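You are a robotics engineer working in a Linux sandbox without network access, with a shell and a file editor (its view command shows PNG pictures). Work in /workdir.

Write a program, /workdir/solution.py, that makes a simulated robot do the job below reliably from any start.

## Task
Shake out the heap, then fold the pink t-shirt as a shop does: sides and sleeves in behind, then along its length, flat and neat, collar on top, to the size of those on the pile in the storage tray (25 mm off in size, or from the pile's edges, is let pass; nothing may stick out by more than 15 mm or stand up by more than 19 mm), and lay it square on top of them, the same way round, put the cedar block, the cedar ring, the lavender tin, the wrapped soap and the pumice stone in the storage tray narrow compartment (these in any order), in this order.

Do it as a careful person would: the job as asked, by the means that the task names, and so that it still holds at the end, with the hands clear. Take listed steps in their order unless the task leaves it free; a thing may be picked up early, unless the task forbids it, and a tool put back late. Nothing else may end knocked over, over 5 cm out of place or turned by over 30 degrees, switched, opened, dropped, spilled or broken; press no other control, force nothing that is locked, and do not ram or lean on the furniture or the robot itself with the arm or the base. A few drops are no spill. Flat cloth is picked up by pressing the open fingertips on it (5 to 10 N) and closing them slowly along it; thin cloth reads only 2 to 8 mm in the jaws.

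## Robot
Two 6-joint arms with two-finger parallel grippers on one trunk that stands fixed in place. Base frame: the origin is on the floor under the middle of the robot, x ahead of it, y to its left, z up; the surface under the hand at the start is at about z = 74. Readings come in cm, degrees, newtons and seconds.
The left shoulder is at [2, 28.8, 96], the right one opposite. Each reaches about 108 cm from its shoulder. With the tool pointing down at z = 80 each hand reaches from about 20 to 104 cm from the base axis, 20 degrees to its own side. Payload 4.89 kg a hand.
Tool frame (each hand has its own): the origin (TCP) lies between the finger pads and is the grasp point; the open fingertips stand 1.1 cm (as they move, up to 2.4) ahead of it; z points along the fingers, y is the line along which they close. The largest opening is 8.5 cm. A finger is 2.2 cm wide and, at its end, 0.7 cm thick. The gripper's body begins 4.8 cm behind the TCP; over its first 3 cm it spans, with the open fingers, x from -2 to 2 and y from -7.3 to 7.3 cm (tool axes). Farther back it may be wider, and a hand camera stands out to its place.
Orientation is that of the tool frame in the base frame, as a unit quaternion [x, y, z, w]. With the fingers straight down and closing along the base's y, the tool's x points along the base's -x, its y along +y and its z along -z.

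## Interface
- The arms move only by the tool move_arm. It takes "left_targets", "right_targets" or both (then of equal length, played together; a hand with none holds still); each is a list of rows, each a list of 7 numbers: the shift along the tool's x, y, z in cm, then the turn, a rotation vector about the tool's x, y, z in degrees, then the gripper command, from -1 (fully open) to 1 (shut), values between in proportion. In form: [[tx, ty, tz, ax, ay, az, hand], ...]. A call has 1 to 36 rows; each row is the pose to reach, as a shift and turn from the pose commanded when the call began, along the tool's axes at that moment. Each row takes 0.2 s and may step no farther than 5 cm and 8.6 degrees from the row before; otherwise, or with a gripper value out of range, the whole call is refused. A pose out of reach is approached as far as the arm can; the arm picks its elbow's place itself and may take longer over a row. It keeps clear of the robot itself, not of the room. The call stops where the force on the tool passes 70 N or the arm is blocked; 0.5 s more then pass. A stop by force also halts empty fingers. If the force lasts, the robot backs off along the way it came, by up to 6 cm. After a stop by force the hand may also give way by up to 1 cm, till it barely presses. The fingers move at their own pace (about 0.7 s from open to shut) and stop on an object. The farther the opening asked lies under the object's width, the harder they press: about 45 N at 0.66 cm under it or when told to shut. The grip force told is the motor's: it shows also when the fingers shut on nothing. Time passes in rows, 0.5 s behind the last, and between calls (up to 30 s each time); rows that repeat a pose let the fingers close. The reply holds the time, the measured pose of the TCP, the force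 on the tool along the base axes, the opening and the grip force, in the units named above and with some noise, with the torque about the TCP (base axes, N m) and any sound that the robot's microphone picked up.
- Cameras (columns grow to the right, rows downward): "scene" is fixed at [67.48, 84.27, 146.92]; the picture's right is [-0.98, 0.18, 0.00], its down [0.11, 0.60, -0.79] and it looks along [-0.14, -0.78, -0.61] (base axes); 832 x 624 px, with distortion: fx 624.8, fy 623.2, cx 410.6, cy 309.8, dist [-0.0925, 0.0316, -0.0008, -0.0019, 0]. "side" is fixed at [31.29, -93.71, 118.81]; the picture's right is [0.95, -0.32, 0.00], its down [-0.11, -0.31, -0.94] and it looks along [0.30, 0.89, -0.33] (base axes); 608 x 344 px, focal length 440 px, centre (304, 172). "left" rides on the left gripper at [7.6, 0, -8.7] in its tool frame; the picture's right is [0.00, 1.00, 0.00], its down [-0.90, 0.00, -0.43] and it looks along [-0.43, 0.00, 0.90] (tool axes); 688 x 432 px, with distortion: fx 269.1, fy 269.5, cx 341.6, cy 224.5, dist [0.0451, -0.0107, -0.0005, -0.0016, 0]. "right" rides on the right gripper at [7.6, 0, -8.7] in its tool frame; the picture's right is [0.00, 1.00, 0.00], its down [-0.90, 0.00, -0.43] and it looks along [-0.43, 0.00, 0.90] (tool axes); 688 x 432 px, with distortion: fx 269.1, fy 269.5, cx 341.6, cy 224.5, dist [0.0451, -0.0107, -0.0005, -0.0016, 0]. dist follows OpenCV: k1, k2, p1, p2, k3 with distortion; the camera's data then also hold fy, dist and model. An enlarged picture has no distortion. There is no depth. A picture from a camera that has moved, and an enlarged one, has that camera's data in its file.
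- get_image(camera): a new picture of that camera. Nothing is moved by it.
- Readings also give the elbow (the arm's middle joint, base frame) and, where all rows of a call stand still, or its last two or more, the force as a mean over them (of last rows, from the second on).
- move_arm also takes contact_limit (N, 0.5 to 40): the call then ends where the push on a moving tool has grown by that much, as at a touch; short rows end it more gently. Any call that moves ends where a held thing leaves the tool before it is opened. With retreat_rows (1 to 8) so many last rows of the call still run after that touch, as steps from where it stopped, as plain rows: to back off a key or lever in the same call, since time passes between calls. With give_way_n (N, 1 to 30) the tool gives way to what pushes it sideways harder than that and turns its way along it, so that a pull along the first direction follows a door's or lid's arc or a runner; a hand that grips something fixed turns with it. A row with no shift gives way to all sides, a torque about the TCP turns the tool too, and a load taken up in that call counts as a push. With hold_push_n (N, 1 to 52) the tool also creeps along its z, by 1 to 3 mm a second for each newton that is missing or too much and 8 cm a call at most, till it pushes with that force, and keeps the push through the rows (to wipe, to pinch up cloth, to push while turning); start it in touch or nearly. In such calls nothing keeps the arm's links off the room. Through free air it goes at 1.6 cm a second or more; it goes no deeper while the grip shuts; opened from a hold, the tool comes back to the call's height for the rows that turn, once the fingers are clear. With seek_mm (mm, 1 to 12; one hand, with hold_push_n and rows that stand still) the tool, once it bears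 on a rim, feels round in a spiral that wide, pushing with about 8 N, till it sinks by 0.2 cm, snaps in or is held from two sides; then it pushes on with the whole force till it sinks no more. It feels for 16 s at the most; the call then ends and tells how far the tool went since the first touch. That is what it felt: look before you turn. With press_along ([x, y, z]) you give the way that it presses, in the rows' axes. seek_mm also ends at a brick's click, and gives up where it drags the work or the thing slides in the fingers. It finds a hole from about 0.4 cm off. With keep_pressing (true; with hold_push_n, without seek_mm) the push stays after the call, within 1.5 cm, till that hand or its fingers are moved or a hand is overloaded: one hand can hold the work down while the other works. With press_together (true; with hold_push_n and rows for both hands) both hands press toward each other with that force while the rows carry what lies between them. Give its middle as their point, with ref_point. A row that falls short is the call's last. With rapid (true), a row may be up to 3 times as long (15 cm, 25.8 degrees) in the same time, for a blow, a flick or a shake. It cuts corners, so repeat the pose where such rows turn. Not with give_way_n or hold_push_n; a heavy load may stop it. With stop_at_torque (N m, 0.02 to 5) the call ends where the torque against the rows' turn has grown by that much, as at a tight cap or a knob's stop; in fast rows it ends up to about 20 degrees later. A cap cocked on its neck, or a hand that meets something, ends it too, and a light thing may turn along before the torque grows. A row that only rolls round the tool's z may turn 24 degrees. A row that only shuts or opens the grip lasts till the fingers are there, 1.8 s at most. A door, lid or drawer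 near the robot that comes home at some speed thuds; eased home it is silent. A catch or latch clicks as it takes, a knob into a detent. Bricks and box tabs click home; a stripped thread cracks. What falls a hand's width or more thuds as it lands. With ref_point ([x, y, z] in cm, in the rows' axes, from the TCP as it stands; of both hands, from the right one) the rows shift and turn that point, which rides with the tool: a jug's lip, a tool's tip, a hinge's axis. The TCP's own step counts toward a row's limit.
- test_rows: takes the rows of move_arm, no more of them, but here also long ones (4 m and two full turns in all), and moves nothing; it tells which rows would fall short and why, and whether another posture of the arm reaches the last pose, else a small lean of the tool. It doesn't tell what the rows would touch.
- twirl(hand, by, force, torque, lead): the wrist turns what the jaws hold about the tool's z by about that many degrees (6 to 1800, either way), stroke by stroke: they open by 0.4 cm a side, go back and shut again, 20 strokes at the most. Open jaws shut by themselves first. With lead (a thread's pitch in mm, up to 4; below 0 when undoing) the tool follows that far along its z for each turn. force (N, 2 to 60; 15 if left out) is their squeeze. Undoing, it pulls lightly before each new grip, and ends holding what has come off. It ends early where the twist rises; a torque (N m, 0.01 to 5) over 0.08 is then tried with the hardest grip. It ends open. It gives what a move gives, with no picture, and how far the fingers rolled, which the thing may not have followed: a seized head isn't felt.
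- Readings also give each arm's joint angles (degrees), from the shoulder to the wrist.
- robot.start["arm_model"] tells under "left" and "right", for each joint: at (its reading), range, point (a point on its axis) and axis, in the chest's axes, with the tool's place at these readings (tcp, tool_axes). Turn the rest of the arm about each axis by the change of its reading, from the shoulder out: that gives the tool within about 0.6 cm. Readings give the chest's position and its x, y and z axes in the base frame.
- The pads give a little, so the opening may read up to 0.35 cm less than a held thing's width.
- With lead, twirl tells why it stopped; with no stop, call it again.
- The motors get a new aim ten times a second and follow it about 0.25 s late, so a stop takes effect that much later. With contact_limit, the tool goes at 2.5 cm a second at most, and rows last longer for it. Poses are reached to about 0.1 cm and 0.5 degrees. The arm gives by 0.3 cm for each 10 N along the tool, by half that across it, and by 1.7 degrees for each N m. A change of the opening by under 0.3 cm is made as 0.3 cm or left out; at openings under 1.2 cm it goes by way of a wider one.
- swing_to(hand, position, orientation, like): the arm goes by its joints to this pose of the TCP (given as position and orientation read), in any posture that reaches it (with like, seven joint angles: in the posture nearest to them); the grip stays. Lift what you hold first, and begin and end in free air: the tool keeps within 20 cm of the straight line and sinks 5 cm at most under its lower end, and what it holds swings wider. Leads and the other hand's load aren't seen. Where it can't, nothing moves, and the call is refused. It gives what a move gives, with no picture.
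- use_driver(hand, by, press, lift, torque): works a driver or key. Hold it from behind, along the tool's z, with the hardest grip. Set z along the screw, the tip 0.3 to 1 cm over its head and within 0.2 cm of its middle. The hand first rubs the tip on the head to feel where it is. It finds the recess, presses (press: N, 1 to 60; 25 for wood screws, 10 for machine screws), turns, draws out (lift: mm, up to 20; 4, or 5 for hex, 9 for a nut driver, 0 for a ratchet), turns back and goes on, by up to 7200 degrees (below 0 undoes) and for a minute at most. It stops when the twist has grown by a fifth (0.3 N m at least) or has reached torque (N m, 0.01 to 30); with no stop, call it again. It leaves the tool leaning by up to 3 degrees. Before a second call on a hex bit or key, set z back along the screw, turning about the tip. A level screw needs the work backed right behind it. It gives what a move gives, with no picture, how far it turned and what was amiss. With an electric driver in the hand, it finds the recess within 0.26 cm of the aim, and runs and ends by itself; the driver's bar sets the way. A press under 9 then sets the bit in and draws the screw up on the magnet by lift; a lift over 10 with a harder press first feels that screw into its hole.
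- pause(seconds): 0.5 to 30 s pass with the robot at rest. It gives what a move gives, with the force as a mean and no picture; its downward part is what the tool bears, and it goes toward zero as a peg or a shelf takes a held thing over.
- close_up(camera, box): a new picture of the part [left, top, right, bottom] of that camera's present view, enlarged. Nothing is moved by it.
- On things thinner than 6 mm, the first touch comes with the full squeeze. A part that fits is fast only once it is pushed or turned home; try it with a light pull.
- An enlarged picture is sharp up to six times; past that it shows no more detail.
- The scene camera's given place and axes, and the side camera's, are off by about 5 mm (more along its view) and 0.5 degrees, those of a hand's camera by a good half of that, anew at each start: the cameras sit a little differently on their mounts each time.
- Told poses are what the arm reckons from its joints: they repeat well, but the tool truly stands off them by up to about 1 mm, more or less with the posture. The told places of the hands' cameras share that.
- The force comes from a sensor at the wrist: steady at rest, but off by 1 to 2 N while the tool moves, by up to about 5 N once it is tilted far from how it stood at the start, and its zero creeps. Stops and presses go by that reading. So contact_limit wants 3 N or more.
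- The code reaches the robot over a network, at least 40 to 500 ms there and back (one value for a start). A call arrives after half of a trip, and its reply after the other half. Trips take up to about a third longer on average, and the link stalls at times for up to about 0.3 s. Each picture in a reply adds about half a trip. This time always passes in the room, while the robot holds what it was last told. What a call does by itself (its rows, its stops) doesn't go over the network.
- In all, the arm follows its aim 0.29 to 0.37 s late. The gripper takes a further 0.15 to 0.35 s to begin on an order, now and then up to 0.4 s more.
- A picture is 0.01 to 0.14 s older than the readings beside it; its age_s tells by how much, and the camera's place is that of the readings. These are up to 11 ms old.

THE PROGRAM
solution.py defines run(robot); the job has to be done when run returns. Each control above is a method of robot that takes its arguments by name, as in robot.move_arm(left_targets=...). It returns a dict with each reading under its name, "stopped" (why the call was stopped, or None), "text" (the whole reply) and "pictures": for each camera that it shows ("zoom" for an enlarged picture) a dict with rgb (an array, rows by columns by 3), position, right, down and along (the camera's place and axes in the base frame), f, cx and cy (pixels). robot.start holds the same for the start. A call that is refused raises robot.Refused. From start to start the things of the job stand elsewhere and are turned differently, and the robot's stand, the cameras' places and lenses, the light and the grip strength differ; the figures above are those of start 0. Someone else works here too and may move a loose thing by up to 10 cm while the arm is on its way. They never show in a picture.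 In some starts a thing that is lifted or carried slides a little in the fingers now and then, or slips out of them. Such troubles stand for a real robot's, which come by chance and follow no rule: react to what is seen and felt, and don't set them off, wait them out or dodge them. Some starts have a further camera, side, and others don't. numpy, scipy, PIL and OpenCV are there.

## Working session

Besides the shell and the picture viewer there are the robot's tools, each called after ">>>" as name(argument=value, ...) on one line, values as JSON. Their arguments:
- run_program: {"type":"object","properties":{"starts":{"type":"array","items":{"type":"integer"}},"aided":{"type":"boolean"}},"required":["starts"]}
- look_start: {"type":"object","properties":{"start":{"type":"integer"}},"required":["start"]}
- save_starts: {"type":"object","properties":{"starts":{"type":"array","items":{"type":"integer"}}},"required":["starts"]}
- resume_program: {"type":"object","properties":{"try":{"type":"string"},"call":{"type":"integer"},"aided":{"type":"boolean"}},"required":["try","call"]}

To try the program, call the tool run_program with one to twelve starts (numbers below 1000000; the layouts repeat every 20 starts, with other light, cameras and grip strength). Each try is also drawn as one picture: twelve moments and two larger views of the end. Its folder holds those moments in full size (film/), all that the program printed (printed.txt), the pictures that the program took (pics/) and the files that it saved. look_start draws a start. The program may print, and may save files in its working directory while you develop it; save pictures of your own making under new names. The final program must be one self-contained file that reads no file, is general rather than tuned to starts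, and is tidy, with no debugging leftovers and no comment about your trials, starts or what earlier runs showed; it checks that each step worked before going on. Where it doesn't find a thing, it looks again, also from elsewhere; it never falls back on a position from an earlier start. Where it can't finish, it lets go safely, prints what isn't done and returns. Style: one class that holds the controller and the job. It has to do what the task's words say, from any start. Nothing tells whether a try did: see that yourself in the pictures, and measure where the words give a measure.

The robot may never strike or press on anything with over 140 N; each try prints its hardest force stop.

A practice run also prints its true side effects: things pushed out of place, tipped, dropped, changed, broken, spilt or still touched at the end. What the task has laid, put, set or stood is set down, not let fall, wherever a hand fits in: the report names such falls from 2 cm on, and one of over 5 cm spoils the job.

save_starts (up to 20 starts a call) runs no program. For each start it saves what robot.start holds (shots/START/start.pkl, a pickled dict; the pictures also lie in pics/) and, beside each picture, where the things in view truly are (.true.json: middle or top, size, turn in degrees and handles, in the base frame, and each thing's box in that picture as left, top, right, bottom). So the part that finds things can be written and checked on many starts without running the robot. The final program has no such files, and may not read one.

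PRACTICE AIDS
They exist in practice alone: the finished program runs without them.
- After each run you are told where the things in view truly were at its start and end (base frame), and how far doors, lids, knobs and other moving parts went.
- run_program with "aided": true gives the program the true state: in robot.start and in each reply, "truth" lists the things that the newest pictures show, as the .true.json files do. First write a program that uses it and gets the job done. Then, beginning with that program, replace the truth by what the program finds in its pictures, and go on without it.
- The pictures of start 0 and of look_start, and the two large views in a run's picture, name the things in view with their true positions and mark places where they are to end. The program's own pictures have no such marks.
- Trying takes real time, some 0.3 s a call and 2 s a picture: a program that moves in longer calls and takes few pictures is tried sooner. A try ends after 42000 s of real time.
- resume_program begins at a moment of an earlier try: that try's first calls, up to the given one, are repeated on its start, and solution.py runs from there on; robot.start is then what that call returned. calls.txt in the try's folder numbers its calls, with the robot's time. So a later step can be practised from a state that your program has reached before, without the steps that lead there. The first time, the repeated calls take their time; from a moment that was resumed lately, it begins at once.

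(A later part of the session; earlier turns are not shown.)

```bash
cd /workdir; sed -n 420,780p dev/main.py
```

```text
        tones = self.tones([picture], points, z)
        inner = self.within(self.pile, (20, 16), points) & self.coloured(tones, "pink")
        if not inner.any():
            return None
        red, _, light = np.median(tones[inner], 0)
        same = (tones[..., 2] > light - 0.6) & self.coloured(tones, "pinkish")
        same &= (tones[..., 0] > 0.65 * red) | ((tones[..., 2] > light) & (tones[..., 0] > 0.35 * red))
        return next((patch for patch in self.patches(same) if patch[inner].mean() > 0.8), None)

    def find_tray(self):
        """Measure the pile and the tray from above."""
        for height in (56, 62, 50):
            self.travel(right=self.camera_over("right", self.pile[:2] + [0, 2], height, back=9.5))
            picture = self.photo("right")
            points = self.grid(self.pile[0] + np.array([-36, 36]), self.pile[1] + np.array([-32, 40]), 0.2)
            top = self.top_shirt(picture, points, PILE_TOP - 1)
            if top is None:
                continue
            self.pile, self.pile_size = self.measure_fold(self.pile, points[top])
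            tones = self.tones([picture], points, TRAY_RIM)
            guess = np.array([*self.to_world(self.pile, (0, 4.3)), self.pile[2]])
            not_wood = self.coloured(tones, "pale") | self.within(guess, TRAY_SIZE, points, -3.5)
            rim = self.outline(self.corners(TRAY_SIZE))
            tray, misses = self.fit(self.patches(not_wood, smooth=1)[0], points, rim, guess, 4, 4)
            if np.mean(np.abs(misses) < 0.8) > 0.5 and abs(picture["position"][:2] - self.pile[:2]).max() < 6:
                self.tray = tray
                return
        raise RuntimeError("the storage tray is not found")

    def find_tub(self):
        for height in (50, 58, 44):
            self.travel(left=self.camera_over("left", (min(self.tub[0] - 6, 70.0), self.tub[1]), height, 0.0, back=5))
            if self.read_tub(self.photo("left")):
                return
        raise RuntimeError("the clothes tub is not found")

    def read_tub(self, picture):
        """Fit the outline that the tub's rim and foot make together, where it stands out against the table."""
        eye = picture["position"]
        shrink = (eye[2] - TUB_RIM) / (eye[2] - TABLE)

        def on_table(spots, margin):
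            x, y = np.moveaxis(eye[:2] + (spots - eye[:2]) / shrink, -1, 0)
            seen = self.project(picture, spots, TUB_RIM)[2]
            return seen & (x < self.far - margin) & (y < self.left_edge - margin) & (y > self.tray_edge + 2 + margin)

        points = self.grid(self.tub[0] + np.array([-34, 34]), self.tub[1] + np.array([-34, 34]))
        pale = self.coloured(self.tones([picture], points, TUB_RIM), "pale") & on_table(points, -1.0)
        for patch in self.patches(pale, smooth=15)[:1]:
            fits = []
            for yaw in range(0, 180, 30):
                tub = np.array([*points[patch].mean(0), yaw])
                for shift, turn in ((6, 16), (1.5, 4)):
                    rim = self.to_world(tub, self.corners(TUB_SIZE))
                    both = self.to_local(tub, np.vstack([rim, eye[:2] + (rim - eye[:2]) * shrink]))
                    hull = cv2.convexHull(both.astype("f4"))[:, 0]
                    marks = self.outline([*hull, hull[0]])
                    marks = marks[on_table(self.to_world(tub, marks[:, :2]), 0.5)]
                    if len(marks) == 0:
                        return False
                    tub, misses = self.fit(patch, points, marks, tub, shift, turn)
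                fits.append((np.sum(np.abs(misses) < 0.7) - np.sum(np.abs(misses) > 0.7), *tub))
            self.tub = np.array(max(fits)[1:])
            return max(fits)[0] > 25
        return False

    def move_tub(self, goal):
        """Carry the tub to a place by the middle of a long side of its rim, just clear of the table."""
        rim = (TUB_SIZE[0] / 2 - 0.2, 0.0)
        for _ in range(4):
            self.find_tub()
            if np.linalg.norm(self.tub[:2] - goal[:2]) < 2.0 and abs(self.wrap(self.tub[2] - goal[2], 180)) < 6:
                return
            start = np.array([*self.tub[:2], self.wrap(self.tub[2], 180, 125)])
            end = np.array([*goal[:2], self.wrap(goal[2], 180, 125)])

            def at(place, z):
                return self.pose("left", self.to_world(place, rim), z, place[2] - 90, level=True)

            grasp = TUB_RIM - 5.0
            self.move({"left": at(start, TUB_RIM + 6), "open": {"left": 5.0}, "pace": SWIFT}, {"left": at(start, TUB_RIM + 1)})
            try:
                self.move({"left": at(start, grasp)}, contact_limit=12)
                self.move({"open": {"left": SHUT}})
                self.holding.add("left")
                self.move({"left": at(start, grasp + 2.5), "pace": 1.0}, {"left": at(end, grasp + 2.5), "pace": 2.5},
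                          {"left": at(end, grasp + 0.1), "pace": 0.6})
                self.tub = end
            except RuntimeError as trouble:
                print("moving the tub:", trouble)
            self.holding.clear()
            self.move({"open": {"left": 5.0}}, {"left": self.raised("left", 14), "pace": 3.0}, may_stop=True)
        raise RuntimeError("the clothes tub could not be moved")

    def clear_tub(self, side):
        """Stand the tub along the far edge of the table, on the side where the shirt's hem is to lie."""
        if self.tub is None:
            return
        if self.tub_home is None:
            self.find_tub()
            self.tub_home = self.tub.copy()
        self.move_tub(np.array([self.far - TUB_SIZE[0] / 2 - 0.5, self.middle + 9.5 * side, 180.0]))

    # ---------------------------------------------------------------- handling cloth

    def cloth_in(self, pictures, z=TABLE + 0.4):
        """The shirt's mask over the free table, and the grid that it lies on."""
        points = self.grid((self.near - 8, self.far), (self.tray_edge - 14, self.left_edge + 8))
        tones = self.tones(pictures, points, z)
        free = (points[..., 0] > self.near + 0.5) & (points[..., 1] < self.left_edge - 0.5)
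        free &= ~self.within(self.tray, TRAY_SIZE, points, 2.0)
        if self.tub is not None:
            free &= ~self.within(self.tub, TUB_SIZE, points, 7.0)
        pink = self.coloured(tones, "pink") & ~self.within(self.pile, self.pile_size, points, 4.0)
        for patch in self.patches(pink | (self.coloured(tones, "pinkish") & free), smooth=5):
            if pink[patch].mean() > 0.3 and patch.sum() > 500:
                return patch, points
        return None, points

    def view_cloth(self):
        """Look down on the free table with both hands; gives the shirt's mask, its grid and the pictures."""
        for x, height in ((self.near + 30, 54), (self.near + 22, 60), (self.near + 40, 50)):
            self.travel(**{hand: self.camera_over(hand, (x, self.middle + 27 * SIDE[hand]), height) for hand in SIDE})
            pictures = {hand: self.photo(hand) for hand in SIDE}
            mask, points = self.cloth_in(pictures.values())
            if mask is not None:
                return mask, points, pictures
        raise RuntimeError("the shirt is not found on the table")

    def inset(self, mask, points, spot, margin=2.2):
        """The point nearest to spot that lies well on the cloth, with room for a hand."""
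        good = cv2.distanceTransform(mask.astype("u1"), cv2.DIST_L2, 5) * 0.25 > margin
        good &= (points[..., 0] > self.near + 3) & (points[..., 1] < self.left_edge - 2)
        good &= ~self.within(self.tray, TRAY_SIZE, points, 4.0)
        if self.tub is not None:
            good &= ~self.within(self.tub, TUB_SIZE, points, 6.5)
        if not good.any():
            raise RuntimeError("there is no room to pinch the shirt")
        return points[good][np.linalg.norm(points[good] - spot, axis=1).argmin()]

    def touch(self, hand, xy, yaw, z=TABLE):
        return self.pose(hand, xy, z, yaw, level=True)

    def pinch(self, poses, opening, thickness=0.1):
        """Press the open fingertips on the cloth and shut them along it, until each hand has this much of it."""
        def above(height):
            return {hand: self.pose(hand, pose[:2], pose[2] + height, pose[3], pose[4:], level=True)
                    for hand, pose in poses.items()}

        def gape(width):
            return {"open": dict.fromkeys(poses, width)}

        self.move({**above(11), **gape(opening), "pace": SWIFT}, above(2.5), {**above(0.5), "pace": 1.0})
        for wider in (7.0, 8.0, None):
            self.move({**gape(1.3), "rows": 3}, gape(SHUT), hold_push_n=9)
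            self.holding |= {hand for hand in poses if self.width(hand) >= 0.1}
            poses = {hand: pose for hand, pose in poses.items() if self.width(hand) < thickness}
            if not poses or not wider:
                break
            self.holding -= set(poses)
            self.move({**gape(3.0), **above(1.0)}, {**above(3.0), **gape(wider)}, {**above(0.5), "pace": 1.0})
        if not self.holding.issuperset(poses):
            raise RuntimeError("the fingers did not catch the cloth")

    def pinch_line(self, ends):
        """Pinch both layers at two spots, across the line between them; gives spots and yaws by hand."""
        spots = dict(zip(("right", "left"), sorted(ends, key=lambda spot: spot[1])))
        yaw = self.bearing(spots["left"] - spots["right"])
        yaws = {"left": yaw - 180, "right": yaw}
        self.pinch({hand: self.touch(hand, spots[hand], yaws[hand]) for hand in SIDE}, self.ridge_opening, 0.28)
        return spots, yaws

    def release(self, hands, opening=4.0):
        """Open the fingers and draw them back off the cloth."""
        self.holding -= set(hands)
        back = {hand: self.shifted(self.now(hand), -5 * self.axes(self.now(hand))[:, 2]) for hand in hands}
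        legs = [{hand: self.pose(hand, pose[:2], max(pose[2], least), pose[3], pose[4:]) for hand, pose in back.items()}
                for least in (TABLE, TABLE + 18)]
        self.move({"open": dict.fromkeys(hands, opening)}, {**legs[0], "pace": 2.5}, legs[1])

    def let_go(self):
        """After a trouble: set down what is still held, over the free table, and lift the hands."""
        held = [hand for hand in self.holding if self.width(hand) >= 0.1]
        self.holding.clear()
        legs = [{hand: self.raised(hand, max(0.0, TABLE + 25 - self.now(hand)[2])) for hand in SIDE}]
        if held:
            spots = {hand: (self.near + 28, self.middle + 16 * SIDE[hand] * (len(held) - 1)) for hand in held}
            legs.append({hand: self.pose(hand, spots[hand], TABLE + 60) if hand in held else self.rest(hand)
                         for hand in SIDE})
            legs.append({hand: self.pose(hand, spots[hand], TABLE + 12) for hand in held})
        self.move(*legs, may_stop=True)
        if held:
            self.release(held, OPEN)

    def shake(self, poses):
        """Legs that shake what hangs from these poses."""
        low = {hand: self.shifted(pose, (0, 0, -9)) for hand, pose in poses.items()}
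        return [{**pose, "pace": 10.0} for pose in (low, poses, low, poses)] + [{"rows": 2}]

    @staticmethod
    def tip_of(cloth, remoteness):
        """The spot to pinch just inside the most remote tip of the cloth, and the way that this tip points."""
        tip = cloth[remoteness > remoteness.max() - 0.4].mean(0)
        way = tip - cloth[np.linalg.norm(cloth - tip, axis=1) < 7].mean(0)
        way /= max(np.linalg.norm(way), 1e-6)
        return tip - 2.8 * way, way

    # ---------------------------------------------------------------- shaking out

    def grab_heap(self, centre):
        """Take the top fold of the heap; gives the hand that has it."""
        hand = "left" if centre[1] > self.middle - 25 else "right"
        pictures = []
        for side in (-4.5, 4.5):
            self.travel(**{hand: self.camera_over(hand, centre + [side, 3 * SIDE[hand]], 48, back=9.5),
                           OTHER[hand]: self.rest(OTHER[hand])})
            pictures.append(self.photo(hand))
        top, height = self.heap_top(pictures, centre)
        if height < TABLE + 5.5:
            self.pinch({hand: self.touch(hand, top, INWARD[hand], max(TABLE, height - 1.5))}, 6.0)
            return hand
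        self.move({hand: self.pose(hand, top, height + 4), "open": {hand: 5.0}, "pace": SWIFT},
                  {hand: self.pose(hand, top, height - 4.5), "pace": 3.0}, {"open": {hand: SHUT}})
        self.holding.add(hand)
        return hand

    def grab_corner(self, mask, points):
        """Take the corner that stands out farthest from a shirt that lies spread; gives the hand that has it."""
        cloth = points[mask]
        spot, way = self.tip_of(cloth, np.linalg.norm(cloth - cloth.mean(0), axis=1))
        spot = self.inset(mask, points, spot, 1.2)
        hand = "left" if spot[1] > self.middle - 10 else "right"
        self.travel(**{OTHER[hand]: self.rest(OTHER[hand])})
        self.pinch({hand: self.touch(hand, spot, self.yaw_along(hand, way))}, 6.0)
        return hand

    def yaw_along(self, hand, way):
        return INWARD[hand] + np.clip(self.wrap(self.bearing(way) - INWARD[hand], 180), -50, 50)

    def heap_top(self, pictures, centre):
        points = self.grid(centre[0] + np.array([-14, 14]), centre[1] + np.array([-14, 14]))
        heights, scores = self.relief(pictures, points, np.arange(TABLE, TABLE + 20, 0.5), 6)
        sure = (scores > 0.6) & ~self.within(self.pile, self.pile_size, points, 2.0)
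        cloth = np.all([self.coloured(self.tones([picture], points, heights), "pinkish") for picture in pictures], 0)
        if self.tub is not None:
            cloth &= ~self.within(self.tub, TUB_SIZE, points, 2.0)
        heights = cv2.medianBlur((4 * (heights - TABLE) * (sure & cloth)).astype("u1"), 15) / 4
        merit = cv2.GaussianBlur(heights + 3.0 * cloth, (0, 0), 8)
        best = np.unravel_index(merit.argmax(), merit.shape)
        if not cloth[best]:
            raise RuntimeError("the top of the heap is not found")
        return points[best], TABLE + heights[best]

    def take_lowest(self, hand, first=False):
        """Let the shirt hang from a hand, trail its lowest tip out on the table, and pinch that with the other.

        The first time it is shaken, and it hangs shorter, as it is held by its middle."""
        other, side = OTHER[hand], SIDE[hand]
        x, y = max(self.near + 24, 46), self.middle + 2 - (20 if first else 6) * side
        high = {hand: self.pose(hand, (x, y), TABLE + 80)}
        self.holding.discard(other)
        self.move({"open": {other: OPEN}, hand: self.raised(hand, 3), "rows": 2},
                  {hand: self.raised(hand, 22), other: self.rest(other), "pace": 6.0},
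                  {**high, "pace": 7.0}, *(self.shake(high) if first else [{"rows": 3}]))
        self.move({hand: self.pose(hand, (x, y + 22 * side), TABLE + 48), "pace": 6.0},
                  {hand: self.pose(hand, (x, y + 46 * side), TABLE + 16),
                   other: self.camera_over(other, (x, y - 6 * side), 48), "pace": 6.0}, {})
        mask, points = self.cloth_in([self.photo(other)])
        if mask is None:
            raise RuntimeError("the shirt's lowest tip is not found")
        cloth, held = points[mask], self.now(hand)[:2]
        cloth = cloth[(held[1] - cloth[:, 1]) * side > 3]
        if len(cloth) < 100:
            raise RuntimeError("the shirt did not trail out on the table")
        spot, way = self.tip_of(cloth, np.linalg.norm(cloth - held, axis=1))
        self.pinch({other: self.touch(other, self.inset(mask, points, spot, 1.2), self.yaw_along(other, way))}, 6.0)
        return other

    def both_at(self, x, ys, height, lean=0.0):
        return {hand: self.pose(hand, (x, ys[hand]), TABLE + height, lean=(lean, 0.0)) for hand in SIDE}

    def stretch(self, most):
        """Draw the hands apart until the cloth between them is taut; gives how far apart to carry it."""
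        self.move({**{hand: self.shifted(self.now(hand), (0, most / 2 * SIDE[hand], 0)) for hand in SIDE},
                   "pace": 0.5}, contact_limit=3.5, may_stop=True)
        return self.now("left")[1] - self.now("right")[1] - 1.0

    def lay_diagonal(self):
        """Hold the shirt out between a hem corner and the opposite sleeve, and lay it down away from the robot."""
        start, end = max(self.near - 1, 21), self.near + 48
        ys = {hand: self.middle + 30 * SIDE[hand] for hand in SIDE}
        self.move({hand: self.raised(hand, 10) for hand in SIDE}, {**self.both_at(start + 12, ys, 52), "pace": 6.0})
        span = min(self.stretch(16), self.left_edge - self.tray_edge - 7)
        ys = {hand: self.middle + 1 + span / 2 * SIDE[hand] for hand in SIDE}
        high = self.both_at(start + 12, ys, 58)
        self.move(high, *self.shake(high), self.both_at(start, ys, 48), self.both_at(start + 3, ys, 40),
                  self.both_at(end - 6, ys, 6), {**self.both_at(end, ys, 1.5), "pace": 3.0})
        self.release(SIDE)

    def hang(self, hem, shoulder, x, height):
        """Lift the shirt by a spot on its hem and one on a shoulder, to hang at x; gives each hand's y."""
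        spots, yaws = self.pinch_line([hem, shoulder])
        raised = {hand: self.pose(hand, spots[hand], TABLE + 22, yaws[hand]) for hand in SIDE}
        self.move({**raised, "pace": 6.0},
                  {**self.both_at(x, self.lane(hem, shoulder, np.linalg.norm(hem - shoulder)), height), "pace": 6.0})

    def lane(self, hem, shoulder, span):
        """Each hand's y that brings the shirt to lie midway between the tray and the table's edge."""
        hem_hand = "left" if hem[1] > shoulder[1] else "right"
        middle = self.middle + 2.0 * SIDE[hem_hand] + 0.5
        return {hand: middle + span / 2 * SIDE[hand] for hand in SIDE}

    def lay_flat(self, hem, shoulder):
        """Let the shirt hang from one side, and lay it down toward the robot."""
        end = max(self.near + 5, 26)
        self.hang(hem, shoulder, end + 50, 68)
        ys = self.lane(hem, shoulder, self.stretch(6))
        self.move(self.both_at(end + 57, ys, 64), {"rows": 2}, self.both_at(end + 52, ys, 47),
                  self.both_at(end + 29, ys, 26), self.both_at(end + 6, ys, 6),
                  {**self.both_at(end, ys, 1.5), "pace": 3.0})
        self.release(SIDE)

    def fit_part(self, mask, points, line, side, anchor, guess, shift, turn):
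        """Fit a part of the shirt's outline, mirrored where side is -1, whose point anchor lies near guess.

        Gives the place of the shirt as this part tells it (the middle of its hem), and the mean miss."""
        line = (np.array(line) - anchor) * (1, side)
        place, misses = self.fit(mask, points, self.outline(line[::side]), np.array(guess), shift, turn)
        place[:2] = self.to_world(place, np.multiply(anchor, (-1, -side)))
        return place, np.minimum(np.abs(misses), 3).mean()

    def match_diagonal(self, mask, points):
        """If the shirt lies folded on its diagonal: the spots to pinch at its hem corner and its free shoulder."""
        cloth, matches = points[mask], []
        for side in (1, -1):
            guess = (np.percentile(cloth[:, 0], 1), cloth[:, 1].mean(), 138.0 * side)
            place, miss = self.fit_part(mask, points, COLLAR + SLEEVE, side, SHOULDER, guess, 18, 28)
            hem, _ = self.tip_of(cloth, -side * cloth[:, 1])
            astray = np.linalg.norm(hem - self.to_world(place, np.multiply(HEM_CORNER, (1, side))))
            matches.append((miss + 0.06 * max(astray - 8, 0), side, place, hem, miss, astray))
        miss, side, place, hem, *self.debug = min(matches, key=lambda match: match[0])
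        self.debug += [place, side]
        if miss > 0.8 or len(cloth) / 16 < 1600:
            return None
        shoulder = self.to_world(place, (SHOULDER[0] - 2.0, (SHOULDER[1] - 1.0) * side))
        return self.inset(mask, points, hem, 1.2), self.inset(mask, points, shoulder)

    def match_flat(self, mask, points):
        """If the shirt lies spread out along y: its place as the far hem corner tells it, and as the collar does."""
        cloth, matches = points[mask], []
        half = COLLAR + [(62.7, 17.0)]
        top = [(along, -across) for along, across in half[:0:-1]] + half
        corner = [(30.0, ARMPIT[1]), HEM_CORNER, (0.0, 0.0), (0.0, -10.0)]
        for far in (1, -1):
            guess = (*cloth[np.argmax(cloth @ [0.6, far])], -90.0 * far)
            by_hem, more = self.fit_part(mask, points, corner, far, HEM_CORNER, guess, 9, 20)
            guess = (*self.to_world(by_hem, NAPE), by_hem[2])
            by_collar, miss = self.fit_part(mask, points, top, 1, NAPE, guess, 7.5, 16)
            matches.append((miss + more, by_hem, by_collar, miss, more))
        miss, by_hem, by_collar, *self.debug = min(matches, key=lambda match: match[0])
        self.debug += [by_hem, by_collar]
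```

```bash
cd /workdir; sed -n 780,1100p dev/main.py; cat dev/wrap.py; cat dev/x4.py
```

```text
        self.debug += [by_hem, by_collar]
        if miss > 1.2 or len(cloth) / 16 < 2500:
            return None
        return by_hem, by_collar

    def far_line(self, mask, points, by_hem, by_collar, across):
        """The spots on the hem and on the shoulder at this distance from the centre line, on the far side."""
        far = -np.sign(by_collar[2])
        top = np.interp(across, (COLLAR[-1][1], SHOULDER[1]), (COLLAR[-1][0], SHOULDER[0]))
        spots = self.to_world(by_hem, (2.6, far * across)), self.to_world(by_collar, (top - 2.6, far * across))
        return [self.inset(mask, points, spot) for spot in spots]

    def front_is_up(self, place, pictures):
        """Whether the deep front neckline shows."""
        return self.neckline(place, pictures) > 0.025

    def neckline(self, place, pictures):
        hand = "left" if place[2] > 0 else "right"
        corners = self.to_world(place, [(along, across) for along in (46, 70) for across in (-14, 14)])
        picture = self.enlarged(hand, pictures[hand], corners, TABLE)
        polar = self.grid((5.5, 12.0), (-5.6, 5.6), 0.1)
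        arcs = polar[..., :1] * np.moveaxis(self.heading(180 + 10 * polar[..., 1]), 0, -1)
        scores = []
        for centre in self.grid((64.5, 67.6), (-1.5, 1.6), 0.75).reshape(-1, 2):
            light = self.tones([picture], self.to_world(place, arcs + centre), TABLE + 0.4)[..., 2]
            sectors = cv2.resize(np.nan_to_num(light), (4, len(light)), interpolation=cv2.INTER_AREA)
            dips = np.minimum(sectors[:-14], sectors[14:]) - sectors[7:-7]
            dips = cv2.dilate(dips, np.ones((7, 1), "u1")).min(1)
            scores.append(dips[:22].max() + dips[24:].max())
        return max(scores)

    def shake_out(self):
        """Bring the shirt from however it lies to flat and face up; gives the ends of its far fold line."""
        for _ in range(8):
            mask, points, pictures = self.view_cloth()
            flat = self.match_flat(mask, points)
            if flat and self.front_is_up(flat[1], pictures):
                return self.far_line(mask, points, *flat, self.pile_size[1] / 2 + 0.3)
            spots = self.far_line(mask, points, *flat, 20.5) if flat else self.match_diagonal(mask, points)
            if spots:
                hem_side = np.sign(spots[0][1] - spots[1][1])
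                if self.tub is not None and (self.tub[1] - self.middle) * hem_side < 0:
                    self.travel(right=self.rest("right"))
                    self.clear_tub(hem_side)
                else:
                    self.lay_flat(*spots)
                continue
            if mask.sum() / 16 < 800:
                hand = self.take_lowest(self.grab_heap(points[mask].mean(0)), first=True)
            else:
                hand = self.grab_corner(mask, points)
            self.take_lowest(self.take_lowest(hand))
            self.lay_diagonal()
        raise RuntimeError("the shirt does not come to lie flat")

    # ---------------------------------------------------------------- folding

    def fold_far_side(self, hem, shoulder):
        """Let the shirt hang from its far fold line, and lay it down away from the robot, onto the flap."""
        start, end = max(self.near - 1, 21), self.near + 49
        self.hang(hem, shoulder, start + 6, 56)
        span, lean = np.linalg.norm(hem - shoulder), -self.tuck_lean
        ys, slack = self.lane(hem, shoulder, span + self.taut), self.lane(hem, shoulder, span)
        self.move({**self.both_at(start, ys, 53), "pace": 2.5}, {"rows": 2})
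        self.move(self.both_at(start + 1, ys, 49),
                  self.both_at(start + 11, ys, 35), self.both_at(end - 8, ys, 7.5, lean),
                  {**self.both_at(end - 3, ys, 3, lean), "pace": 2.0},
                  {**self.both_at(end, ys, 1.2, lean), "pace": GENTLE}, self.both_at(end, slack, 1.2, lean))
        self.release(SIDE, 3.0)

    def fold_near_side(self, place, cloth):
        """Lift the near fold line till its flap hangs free, and lay it down again onto the flap."""
        far = int(-np.sign(place[2]))
        stations, edges = self.long_edges(place, cloth)
        slope, offset = np.polyfit(stations, edges[far], 1)
        if np.abs(edges[far] - offset - slope * stations).max() > 3:
            raise RuntimeError("the first side did not fold in cleanly")
        offset -= far * (self.pile_size[1] + 0.5 + self.tuck_allowance)
        local = self.to_local(place, cloth)
        on_line = local[np.abs(local[:, 1] - offset - slope * local[:, 0]) < 1.0, 0]
        ends = np.array([on_line.min() + 2.6, on_line.max() - 2.9])
        spots, yaws = self.pinch_line(self.to_world(place, np.column_stack([ends, offset + slope * ends])))
        along = self.heading(yaws["right"])
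        out = self.heading(yaws["right"] + 90)

        def at(outward, height, lean=0.0, pull=self.taut - 0.7):
            return {hand: self.pose(hand, spots[hand] + out * outward + pull / 2 * SIDE[hand] * along,
                                    TABLE + height, yaws[hand], -out * lean) for hand in SIDE}

        lift, drag, lean = self.tuck_lift, self.tuck_drag, self.tuck_lean
        self.move({**at(-3, 3, pull=0.0), "pace": 2.0}, at(-13, 14, pull=1.0), at(-25, lift, lean / 2), {"rows": 2})
        self.move({**at(-23, lift - 4, lean / 2), "pace": 2.5}, {**at(drag - 9, 8, lean), "pace": 3.0},
                  {**at(drag - 3, 3, lean), "pace": 2.0}, {**at(drag, 1.2, lean), "pace": GENTLE},
                  at(drag, 1.2, lean, 0.0))
        self.release(SIDE, 3.0)

    def fold_sides(self, hem, shoulder):
        """Fold both sides and sleeves in behind; gives the place of the strip's collar end, and its width."""
        place = np.array([self.near + 35, self.middle, 90.0 * np.sign(shoulder[1] - hem[1])])
        self.fold_far_side(hem, shoulder)
        mask, points, _ = self.view_cloth()
        self.fold_near_side(place, points[mask])
        mask, points, _ = self.view_cloth()
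        stations, edges = self.long_edges(place, points[mask])
        if np.abs(edges[1] - edges[-1] - self.pile_size[1]).max() > 6:
            raise RuntimeError("the sides did not fold to the pile's width")
        strip, size = self.measure_fold(place, points[mask])
        strip[:2] = self.to_world(strip, (size[0] / 2, 0))
        return strip, size[1]

    def lay_on_pile(self, strip, width):
        """Pick the strip up along its last fold, and lay it on the pile collar first with the hem end behind."""
        length, half = self.pile_size[0], width / 2 - 3.0
        crease = self.to_world(strip, (-length - 0.5, 0))
        collar = self.heading(strip[2])
        yaw = self.wrap(strip[2] + 90, 180)

        def at(centre, angle, z, spread=0.5, lean=0.0):
            across = self.heading(angle + 90)
            x, y = centre + across * half
            aside = np.clip(0.9 * (-y - 20) + 1.5 * (38 - x), 0, 28)
            apart = abs(across[0]) * (20 if strip[2] > 0 else 12)  # both keep the left wrist off the right arm
            leans = {"left": (-aside, -aside / 3) - apart * across, "right": lean * self.heading(angle)}
            return {hand: self.pose(hand, centre + across * (half + spread) * SIDE[hand], z,
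                                    yaw + angle - strip[2], leans[hand]) for hand in SIDE}

        self.pinch(at(crease, strip[2], TABLE + 0.4, 0.0), self.ridge_opening, 0.5)
        ahead = self.heading(self.pile[2])
        fold = self.pile[:2] - ahead * (length / 2 - 2.0)
        hang, drag = length - 2.0, 3.0
        start, end, high = crease + collar * 10, fold + ahead * (hang + drag), PILE_TOP + hang + 4
        legs = [{**at(start, strip[2], TABLE + 14), "pace": 3.0}, at(start, strip[2], high)]
        for part in np.sin(np.linspace(0, np.pi / 2, 19)[1:]) ** 2:
            legs.append({**at(start + (end - start) * part, strip[2] + (self.pile[2] - strip[2]) * part, high),
                         "pace": 2 * SWIFT})
        self.move(*legs, {"rows": 3})
        legs = [{**at(end, self.pile[2], PILE_TOP + hang + 0.5), "pace": 2.0}]
        for left in np.linspace(1, 0, 17)[1:]:
            legs.append(at(fold + ahead * (hang + drag) * left, self.pile[2], PILE_TOP + 1.5 + (hang - 1.5) * left,
                           lean=self.pile_lean * (1 - left)))
        self.move(*legs)
        self.release(SIDE, 3.0)
        self.move({"left": self.pose("left", (48, self.middle - 20), TABLE + 25, self.now("left")[3]), "pace": SWIFT},
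                  {"left": self.rest("left"), "pace": SWIFT})

    def do_shirt(self):
        for _ in range(3):
            try:
                strip, width = self.fold_sides(*self.shake_out())
                self.find_tray()
                self.lay_on_pile(strip, width)
                return True
            except RuntimeError as trouble:
                print("folding the shirt:", trouble)
                self.let_go()
        return False

    # ---------------------------------------------------------------- the small things

    @property
    def compartment(self):
        return np.array([*self.to_world(self.tray, (0, COMPARTMENT_OFFSET)), self.tray[2]])

    def spot_thing(self, name, picture, centre, reach):
        """The place of a thing within reach of centre, its yaw along its length, and the level that it stands on."""
        look, length, width, height = THINGS[name]
        cell = 0.12
        points = self.grid(centre[0] + np.array([-reach, reach]), centre[1] + np.array([-reach, reach]), cell)
        tones = self.tones([picture], points, BOARD_TOP + height)
        likeness = self.likeness(tones, look) * (points[..., 0] > self.near + 1) * (points[..., 0] < self.far)
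        window = self.grid((-40, 41), (-40, 41), 1) * cell

        def match(yaw):
            local = np.abs(self.to_local(np.array([0, 0, yaw]), window))
            beyond = (local - (length / 2, width / 2)).max(-1)
            if length == width:
                beyond = np.linalg.norm(local, axis=-1) - length / 2
            top = np.clip(0.5 - beyond / cell, 0, 1) * (beyond > -RING_WALL if "ring" in name else 1)
            rest = np.clip(0.5 - (beyond - 0.8) / cell, 0, 1) - top
            scores = cv2.filter2D(likeness, -1, top / top.sum() - rest / rest.sum(), borderType=cv2.BORDER_CONSTANT)
            return scores.max(), *points[np.unravel_index(scores.argmax(), scores.shape)], yaw

        best = match(0.0)
        if length != width:
            best = max(map(match, max(map(match, range(0, 180, 12)))[3] + np.arange(-7.5, 8, 1.5)))
        if best[0] < 0.55:
            return None
        place = np.array(best[1:])
        around = self.within(place, (length, width), points, 1.5) & ~self.within(place, (length, width), points, 0.5)
        return place, BOARD_TOP if self.coloured(tones, "slate")[around].mean() > 0.3 else TABLE

    def look_at_thing(self, name, centre, height):
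        self.travel(right=self.camera_over("right", centre, height, back=9.5))
        return self.spot_thing(name, self.photo("right"), centre, height - 15)

    def find_thing(self, name):
        """Search for a thing from above, then look at it closely."""
        beyond = self.to_world(self.tray, (TRAY_SIZE[0] / 2 + 10, 0))
        for centre in (beyond + [0, 4], beyond + [0, 22], beyond - [0, 16], self.compartment[:2], self.tray[:2]):
            seen = self.look_at_thing(name, centre, 38)
            seen = seen and self.look_at_thing(name, seen[0][:2], 24)
            if seen:
                return seen
        raise RuntimeError(f"the {name} is not found")

    def stowed(self, place):
        return self.within(self.compartment, COMPARTMENT_SIZE, place[:2], -1.2)

    def carry_thing(self, name, place, foot, slot, by_sides):
        """Take a thing by its ends or its sides, and set it down lengthwise in the compartment."""
        _, length, width, _ = THINGS[name]
        span, lengthwise = width if by_sides else length, self.compartment[2] + (0 if by_sides else 90)
        yaw = lengthwise if length == width else self.wrap(place[2] + (0 if by_sides else 90), 180, 45)
        depth = 0.5 - 5.7 + np.sqrt(5.7 ** 2 - (span / 2 - 0.54) ** 2)  # fingers held apart reach less far

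        def at(xy, height, angle=lengthwise):
            return {"right": self.pose("right", xy, height + depth, angle, level=True)}

        self.move({**at(place, foot + 5, yaw), "open": {"right": span + 1.8}, "pace": SWIFT}, {})
        self.move({**at(place, foot, yaw), "pace": 0.5}, contact_limit=8)
        self.move({"open": {"right": span - 0.45}}, {"rows": 2})
        if self.width("right") < span - 0.41 or self.readings["right_grip_force"] < 5:
            raise RuntimeError("the fingers did not get hold of it")
        clear = TRAY_RIM + 1.8
        entry = self.to_world(self.compartment, (COMPARTMENT_SIZE[0] / 2 + 7, 0))
        goal = self.to_world(self.compartment, (slot, 0))
        self.move({**at(place, clear, yaw), "pace": GENTLE}, {**at(entry, clear), "pace": 3.5},
                  {**at(goal, clear), "pace": 3.5}, {})
        if self.readings["right_grip_force"] < 5:
            raise RuntimeError("it has slipped out of the fingers")
        self.move({**at(goal, TRAY_FLOOR + 1.0), "pace": 0.5}, {**at(goal, TRAY_FLOOR - 0.1), "pace": 0.15},
                  contact_limit=5, may_stop=True)
        self.move({"open": {"right": span + 0.7}}, {**at(goal, clear + 3), "pace": GENTLE})

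    def stow(self, name, slot, by_sides=False):
        """One try at putting a thing in its slot; tells whether it is then seen in the compartment."""
        try:
            place, foot = self.find_thing(name)
            if self.stowed(place):
                return True
            self.carry_thing(name, place, foot, slot, by_sides)
            seen = self.look_at_thing(name, self.to_world(self.compartment, (slot, 0)), 26)
            return bool(seen) and self.stowed(seen[0])
        except RuntimeError as trouble:
            print(f"putting the {name} away:", trouble)
            self.move({"open": {"right": min(self.opening["right"] + 1.0, OPEN)}},
                      {"right": self.raised("right", 8), "pace": GENTLE}, may_stop=True)
            return False

    def do_things(self):
        """Give each thing a slot of its own in the compartment; gives the things that are not in it."""
        self.find_tray()
        lengths = np.array([thing[1] for thing in THINGS.values()])
        gap = (COMPARTMENT_SIZE[0] - lengths.sum()) / (len(THINGS) + 1)
        slots = dict(zip(THINGS, np.cumsum(lengths + gap) - lengths / 2 - COMPARTMENT_SIZE[0] / 2))
        missing = list(THINGS)
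        for by_sides in (False, False, True, False, True):
            missing = [name for name in missing if not self.stow(name, slots[name], by_sides)]
        return missing

    # ---------------------------------------------------------------- the job

    def run(self):
        self.survey()
        self.clear_tub(1)
        self.do_shirt()
        self.do_things()
        self.travel(right=self.rest("right"))
        if self.tub_home is not None:
            self.move_tub(self.tub_home)
        self.travel(left=self.rest("left"))


def run(robot):
    ShirtJob(robot).run()


# ======================================================================= development only
import time, json, traceback, builtins
_log = open("log.txt", "w")
_T0 = time.time()


def print(*a):
    builtins.print(*a, file=_log, flush=True)


def fmt(v):
        if "rgb" in v:
            return "pic"
        return "{" + " ".join(f"{k}:{fmt(x)}" for k, x in v.items() if k not in ("rgb", "tones")) [:200] + "}"
    if isinstance(v, (list, tuple)):
        return "(" + " ".join(map(fmt, v)) + ")"
    if isinstance(v, np.ndarray):
        return "[" + " ".join(f"{x:.1f}" for x in v.ravel()) + "]" if v.size < 10 and v.dtype.kind in 'fi' else f"<{v.shape}>"
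    if isinstance(v, (float, np.floating)):
        return f"{v:.3f}" if abs(v) < 0.3 else f"{v:.1f}"
    return str(v)


STARTS = np.array([[54.5, 13.38, 108.55], [61.09, 15.64, 110.04], [55.78, 5.69, 103.56], [57.25, 19.49, 106.69], [62.82, 15.59, 102.21], [54.45, 13.5, 106.48], [52.14, 20.66, 108.48], [55.82, 4.96, 106.48], [55.04, 10.57, 108.28], [55.0, 11.04, 104.44], [53.74, 16.17, 108.2], [55.04, 10.64, 108.45], [55.9, 4.27, 102.39], [55.35, 8.63, 102.94], [54.61, 12.3, 102.64], [56.49, 21.81, 109.39], [63.46, 25.85, 111.45], [55.75, 5.6, 106.07], [59.71, 21.68, 111.01], [56.08, 0.16, 107.53]])


class Dev(ShirtJob):
    def __init__(self, robot):
        super().__init__(robot)
        self.layout = int(np.linalg.norm(STARTS - robot.start["left_position"], axis=1).argmin())
        self.mock = robot.start.get("mock")
        self.calls = 0
        self.T = None

    def send(self, tracks, options):
        super().send(tracks, options)
        self.calls += 1
        L = self.readings
        print(f"   {time.time()-_T0:.0f}s c{L['clock']:.1f} #{self.calls} n{len(next(iter(tracks.values())))} {fmt(options) if options else ''} {(L['stopped'] or '')[:70]}",
              *[f"| {h[0]} {fmt(self.now(h))} e{np.linalg.norm(self.now(h)[:3]-tracks[h][-1][:3]):.1f} F{fmt(np.array(L[h+'_wrist_force']))} w{L[h+'_gripper_width']} g{L[h+'_grip_force']:.0f}" for h in tracks],
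              [l for l in L.get("text", "").split("\n") if "ound" in l] or "")
        self.note(L)

    def note(self, L):
        for t in L.get("truth") or []:
            if t["name"] == "pink t-shirt" and t != self.T:
                self.T = t
                print("        T", fmt([np.array(p) for p in t["own_corners"] + [t["neck"]]]), {k: v for k, v in t.items() if k not in ("own_corners", "neck", "name", "box", "corners")})

    def photo(self, hand):
        L = self.robot.get_image(camera=hand)
        self.calls += 1
        self.note(L)
        self.things = {t["name"]: t for t in L.get("truth") or []}
        print(f"   photo #{self.calls} {hand}")
        return self.develop(L["pictures"][hand])

    def enlarged(self, *a):
        self.calls += 1
        return super().enlarged(*a)

    def snap(self, *cams):
        for c in cams:
            if not self.mock:
                try:
                    self.note(self.robot.get_image(camera=c))
                    self.calls += 1
                    if c in SIDE:
                        print(f"   photo #{self.calls} snap")
                except Exception:
                    pass

    def mock_flat(self, s=-1):
        c = self.robot.c
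        c.x = np.c_[max(self.near + 5, 26) + 21 + s * -c.uv[:, 0], self.middle + s * (c.uv[:, 1] - 33), 74.3 + 0 * c.uv[:, 0]]
        c.v[:] = 0

    def check(self, name):
        pass

    def front_is_up(self, *a):
        return True if self.mock else super().front_is_up(*a)


def traced(name):
    inner = getattr(Dev, name)
    static = isinstance(ShirtJob.__dict__.get(name), staticmethod)

    def outer(self, *a, **k):
        print(f"> {name}", fmt(a), fmt(k) if k else "")
        self.check(name)
        out = inner(*a, **k) if static else inner(self, *a, **k)
        if out is not None:
            print(f"< {name}", fmt(out), fmt(self.tub) if name == "read_tub" else "")
        if name.startswith("match_"):
            print("   score", np.round(self.debug[:2], 2), a[0].sum() / 16)
        return out
    setattr(Dev, name, outer)


for _n in """survey find_tray find_tub read_tub move_tub view_cloth pinch release let_go grab_heap heap_top take_lowest stretch lay_diagonal lay_flat
 match_diagonal match_flat neckline grab_corner hang fold_far_side fold_near_side measure_fold fold_sides lay_on_pile spot_thing carry_thing stow""".split():
    if hasattr(Dev, _n):
        traced(_n)


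def run(robot):
    job = Job(robot)
    try:
        job.run()
    except Exception as e:
        print(traceback.format_exc())
        builtins.print("EXC", repr(e)[:150])
    builtins.print(f"layout {job.layout} clock {job.readings['clock']:.0f} real {time.time()-_T0:.0f}")


class Job(Dev):
    def move(self, *legs, **k):
        out = super().move(*legs, **k)
        if self.holding and getattr(self, "filming", False):
            self.snap("scene", "side")
        return out

    def view_cloth(self):
        out = super().view_cloth()
        self.snap("scene")
        return out

    def run(self):
        self.near, self.far, self.left_edge = 24.0, 104.0, 44.5
        self.pile, self.pile_size, self.tray = np.array([47.1, -54.6, -0.7]), np.array([35.7, 27.2]), np.array([47.5, -50.2, -1.8])
        self.tub = self.tub_home = np.array([91.9, 22.0, 180.0])
        print(self.near, self.far, self.left_edge, fmt(self.pile), fmt(self.pile_size), fmt(self.tray))
        if self.mock:
            self.mock_flat(); self.robot.tub = self.tub.copy()
        self.travel(right=self.rest("right"))
        self.clear_tub(1)
        self.filming = True
        strip, width = self.fold_sides(*self.shake_out())
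        self.find_tray()
        self.lay_on_pile(strip, width)
        for dy in (-7, 7):
            self.travel(right=self.camera_over("right", self.pile[:2] + [0, dy], 45, back=9.5))
            self.enlarged("right", self.photo("right"), self.to_world(self.pile, self.corners((44, 36))), PILE_TOP + 2)
        self.snap("scene", "side")
```

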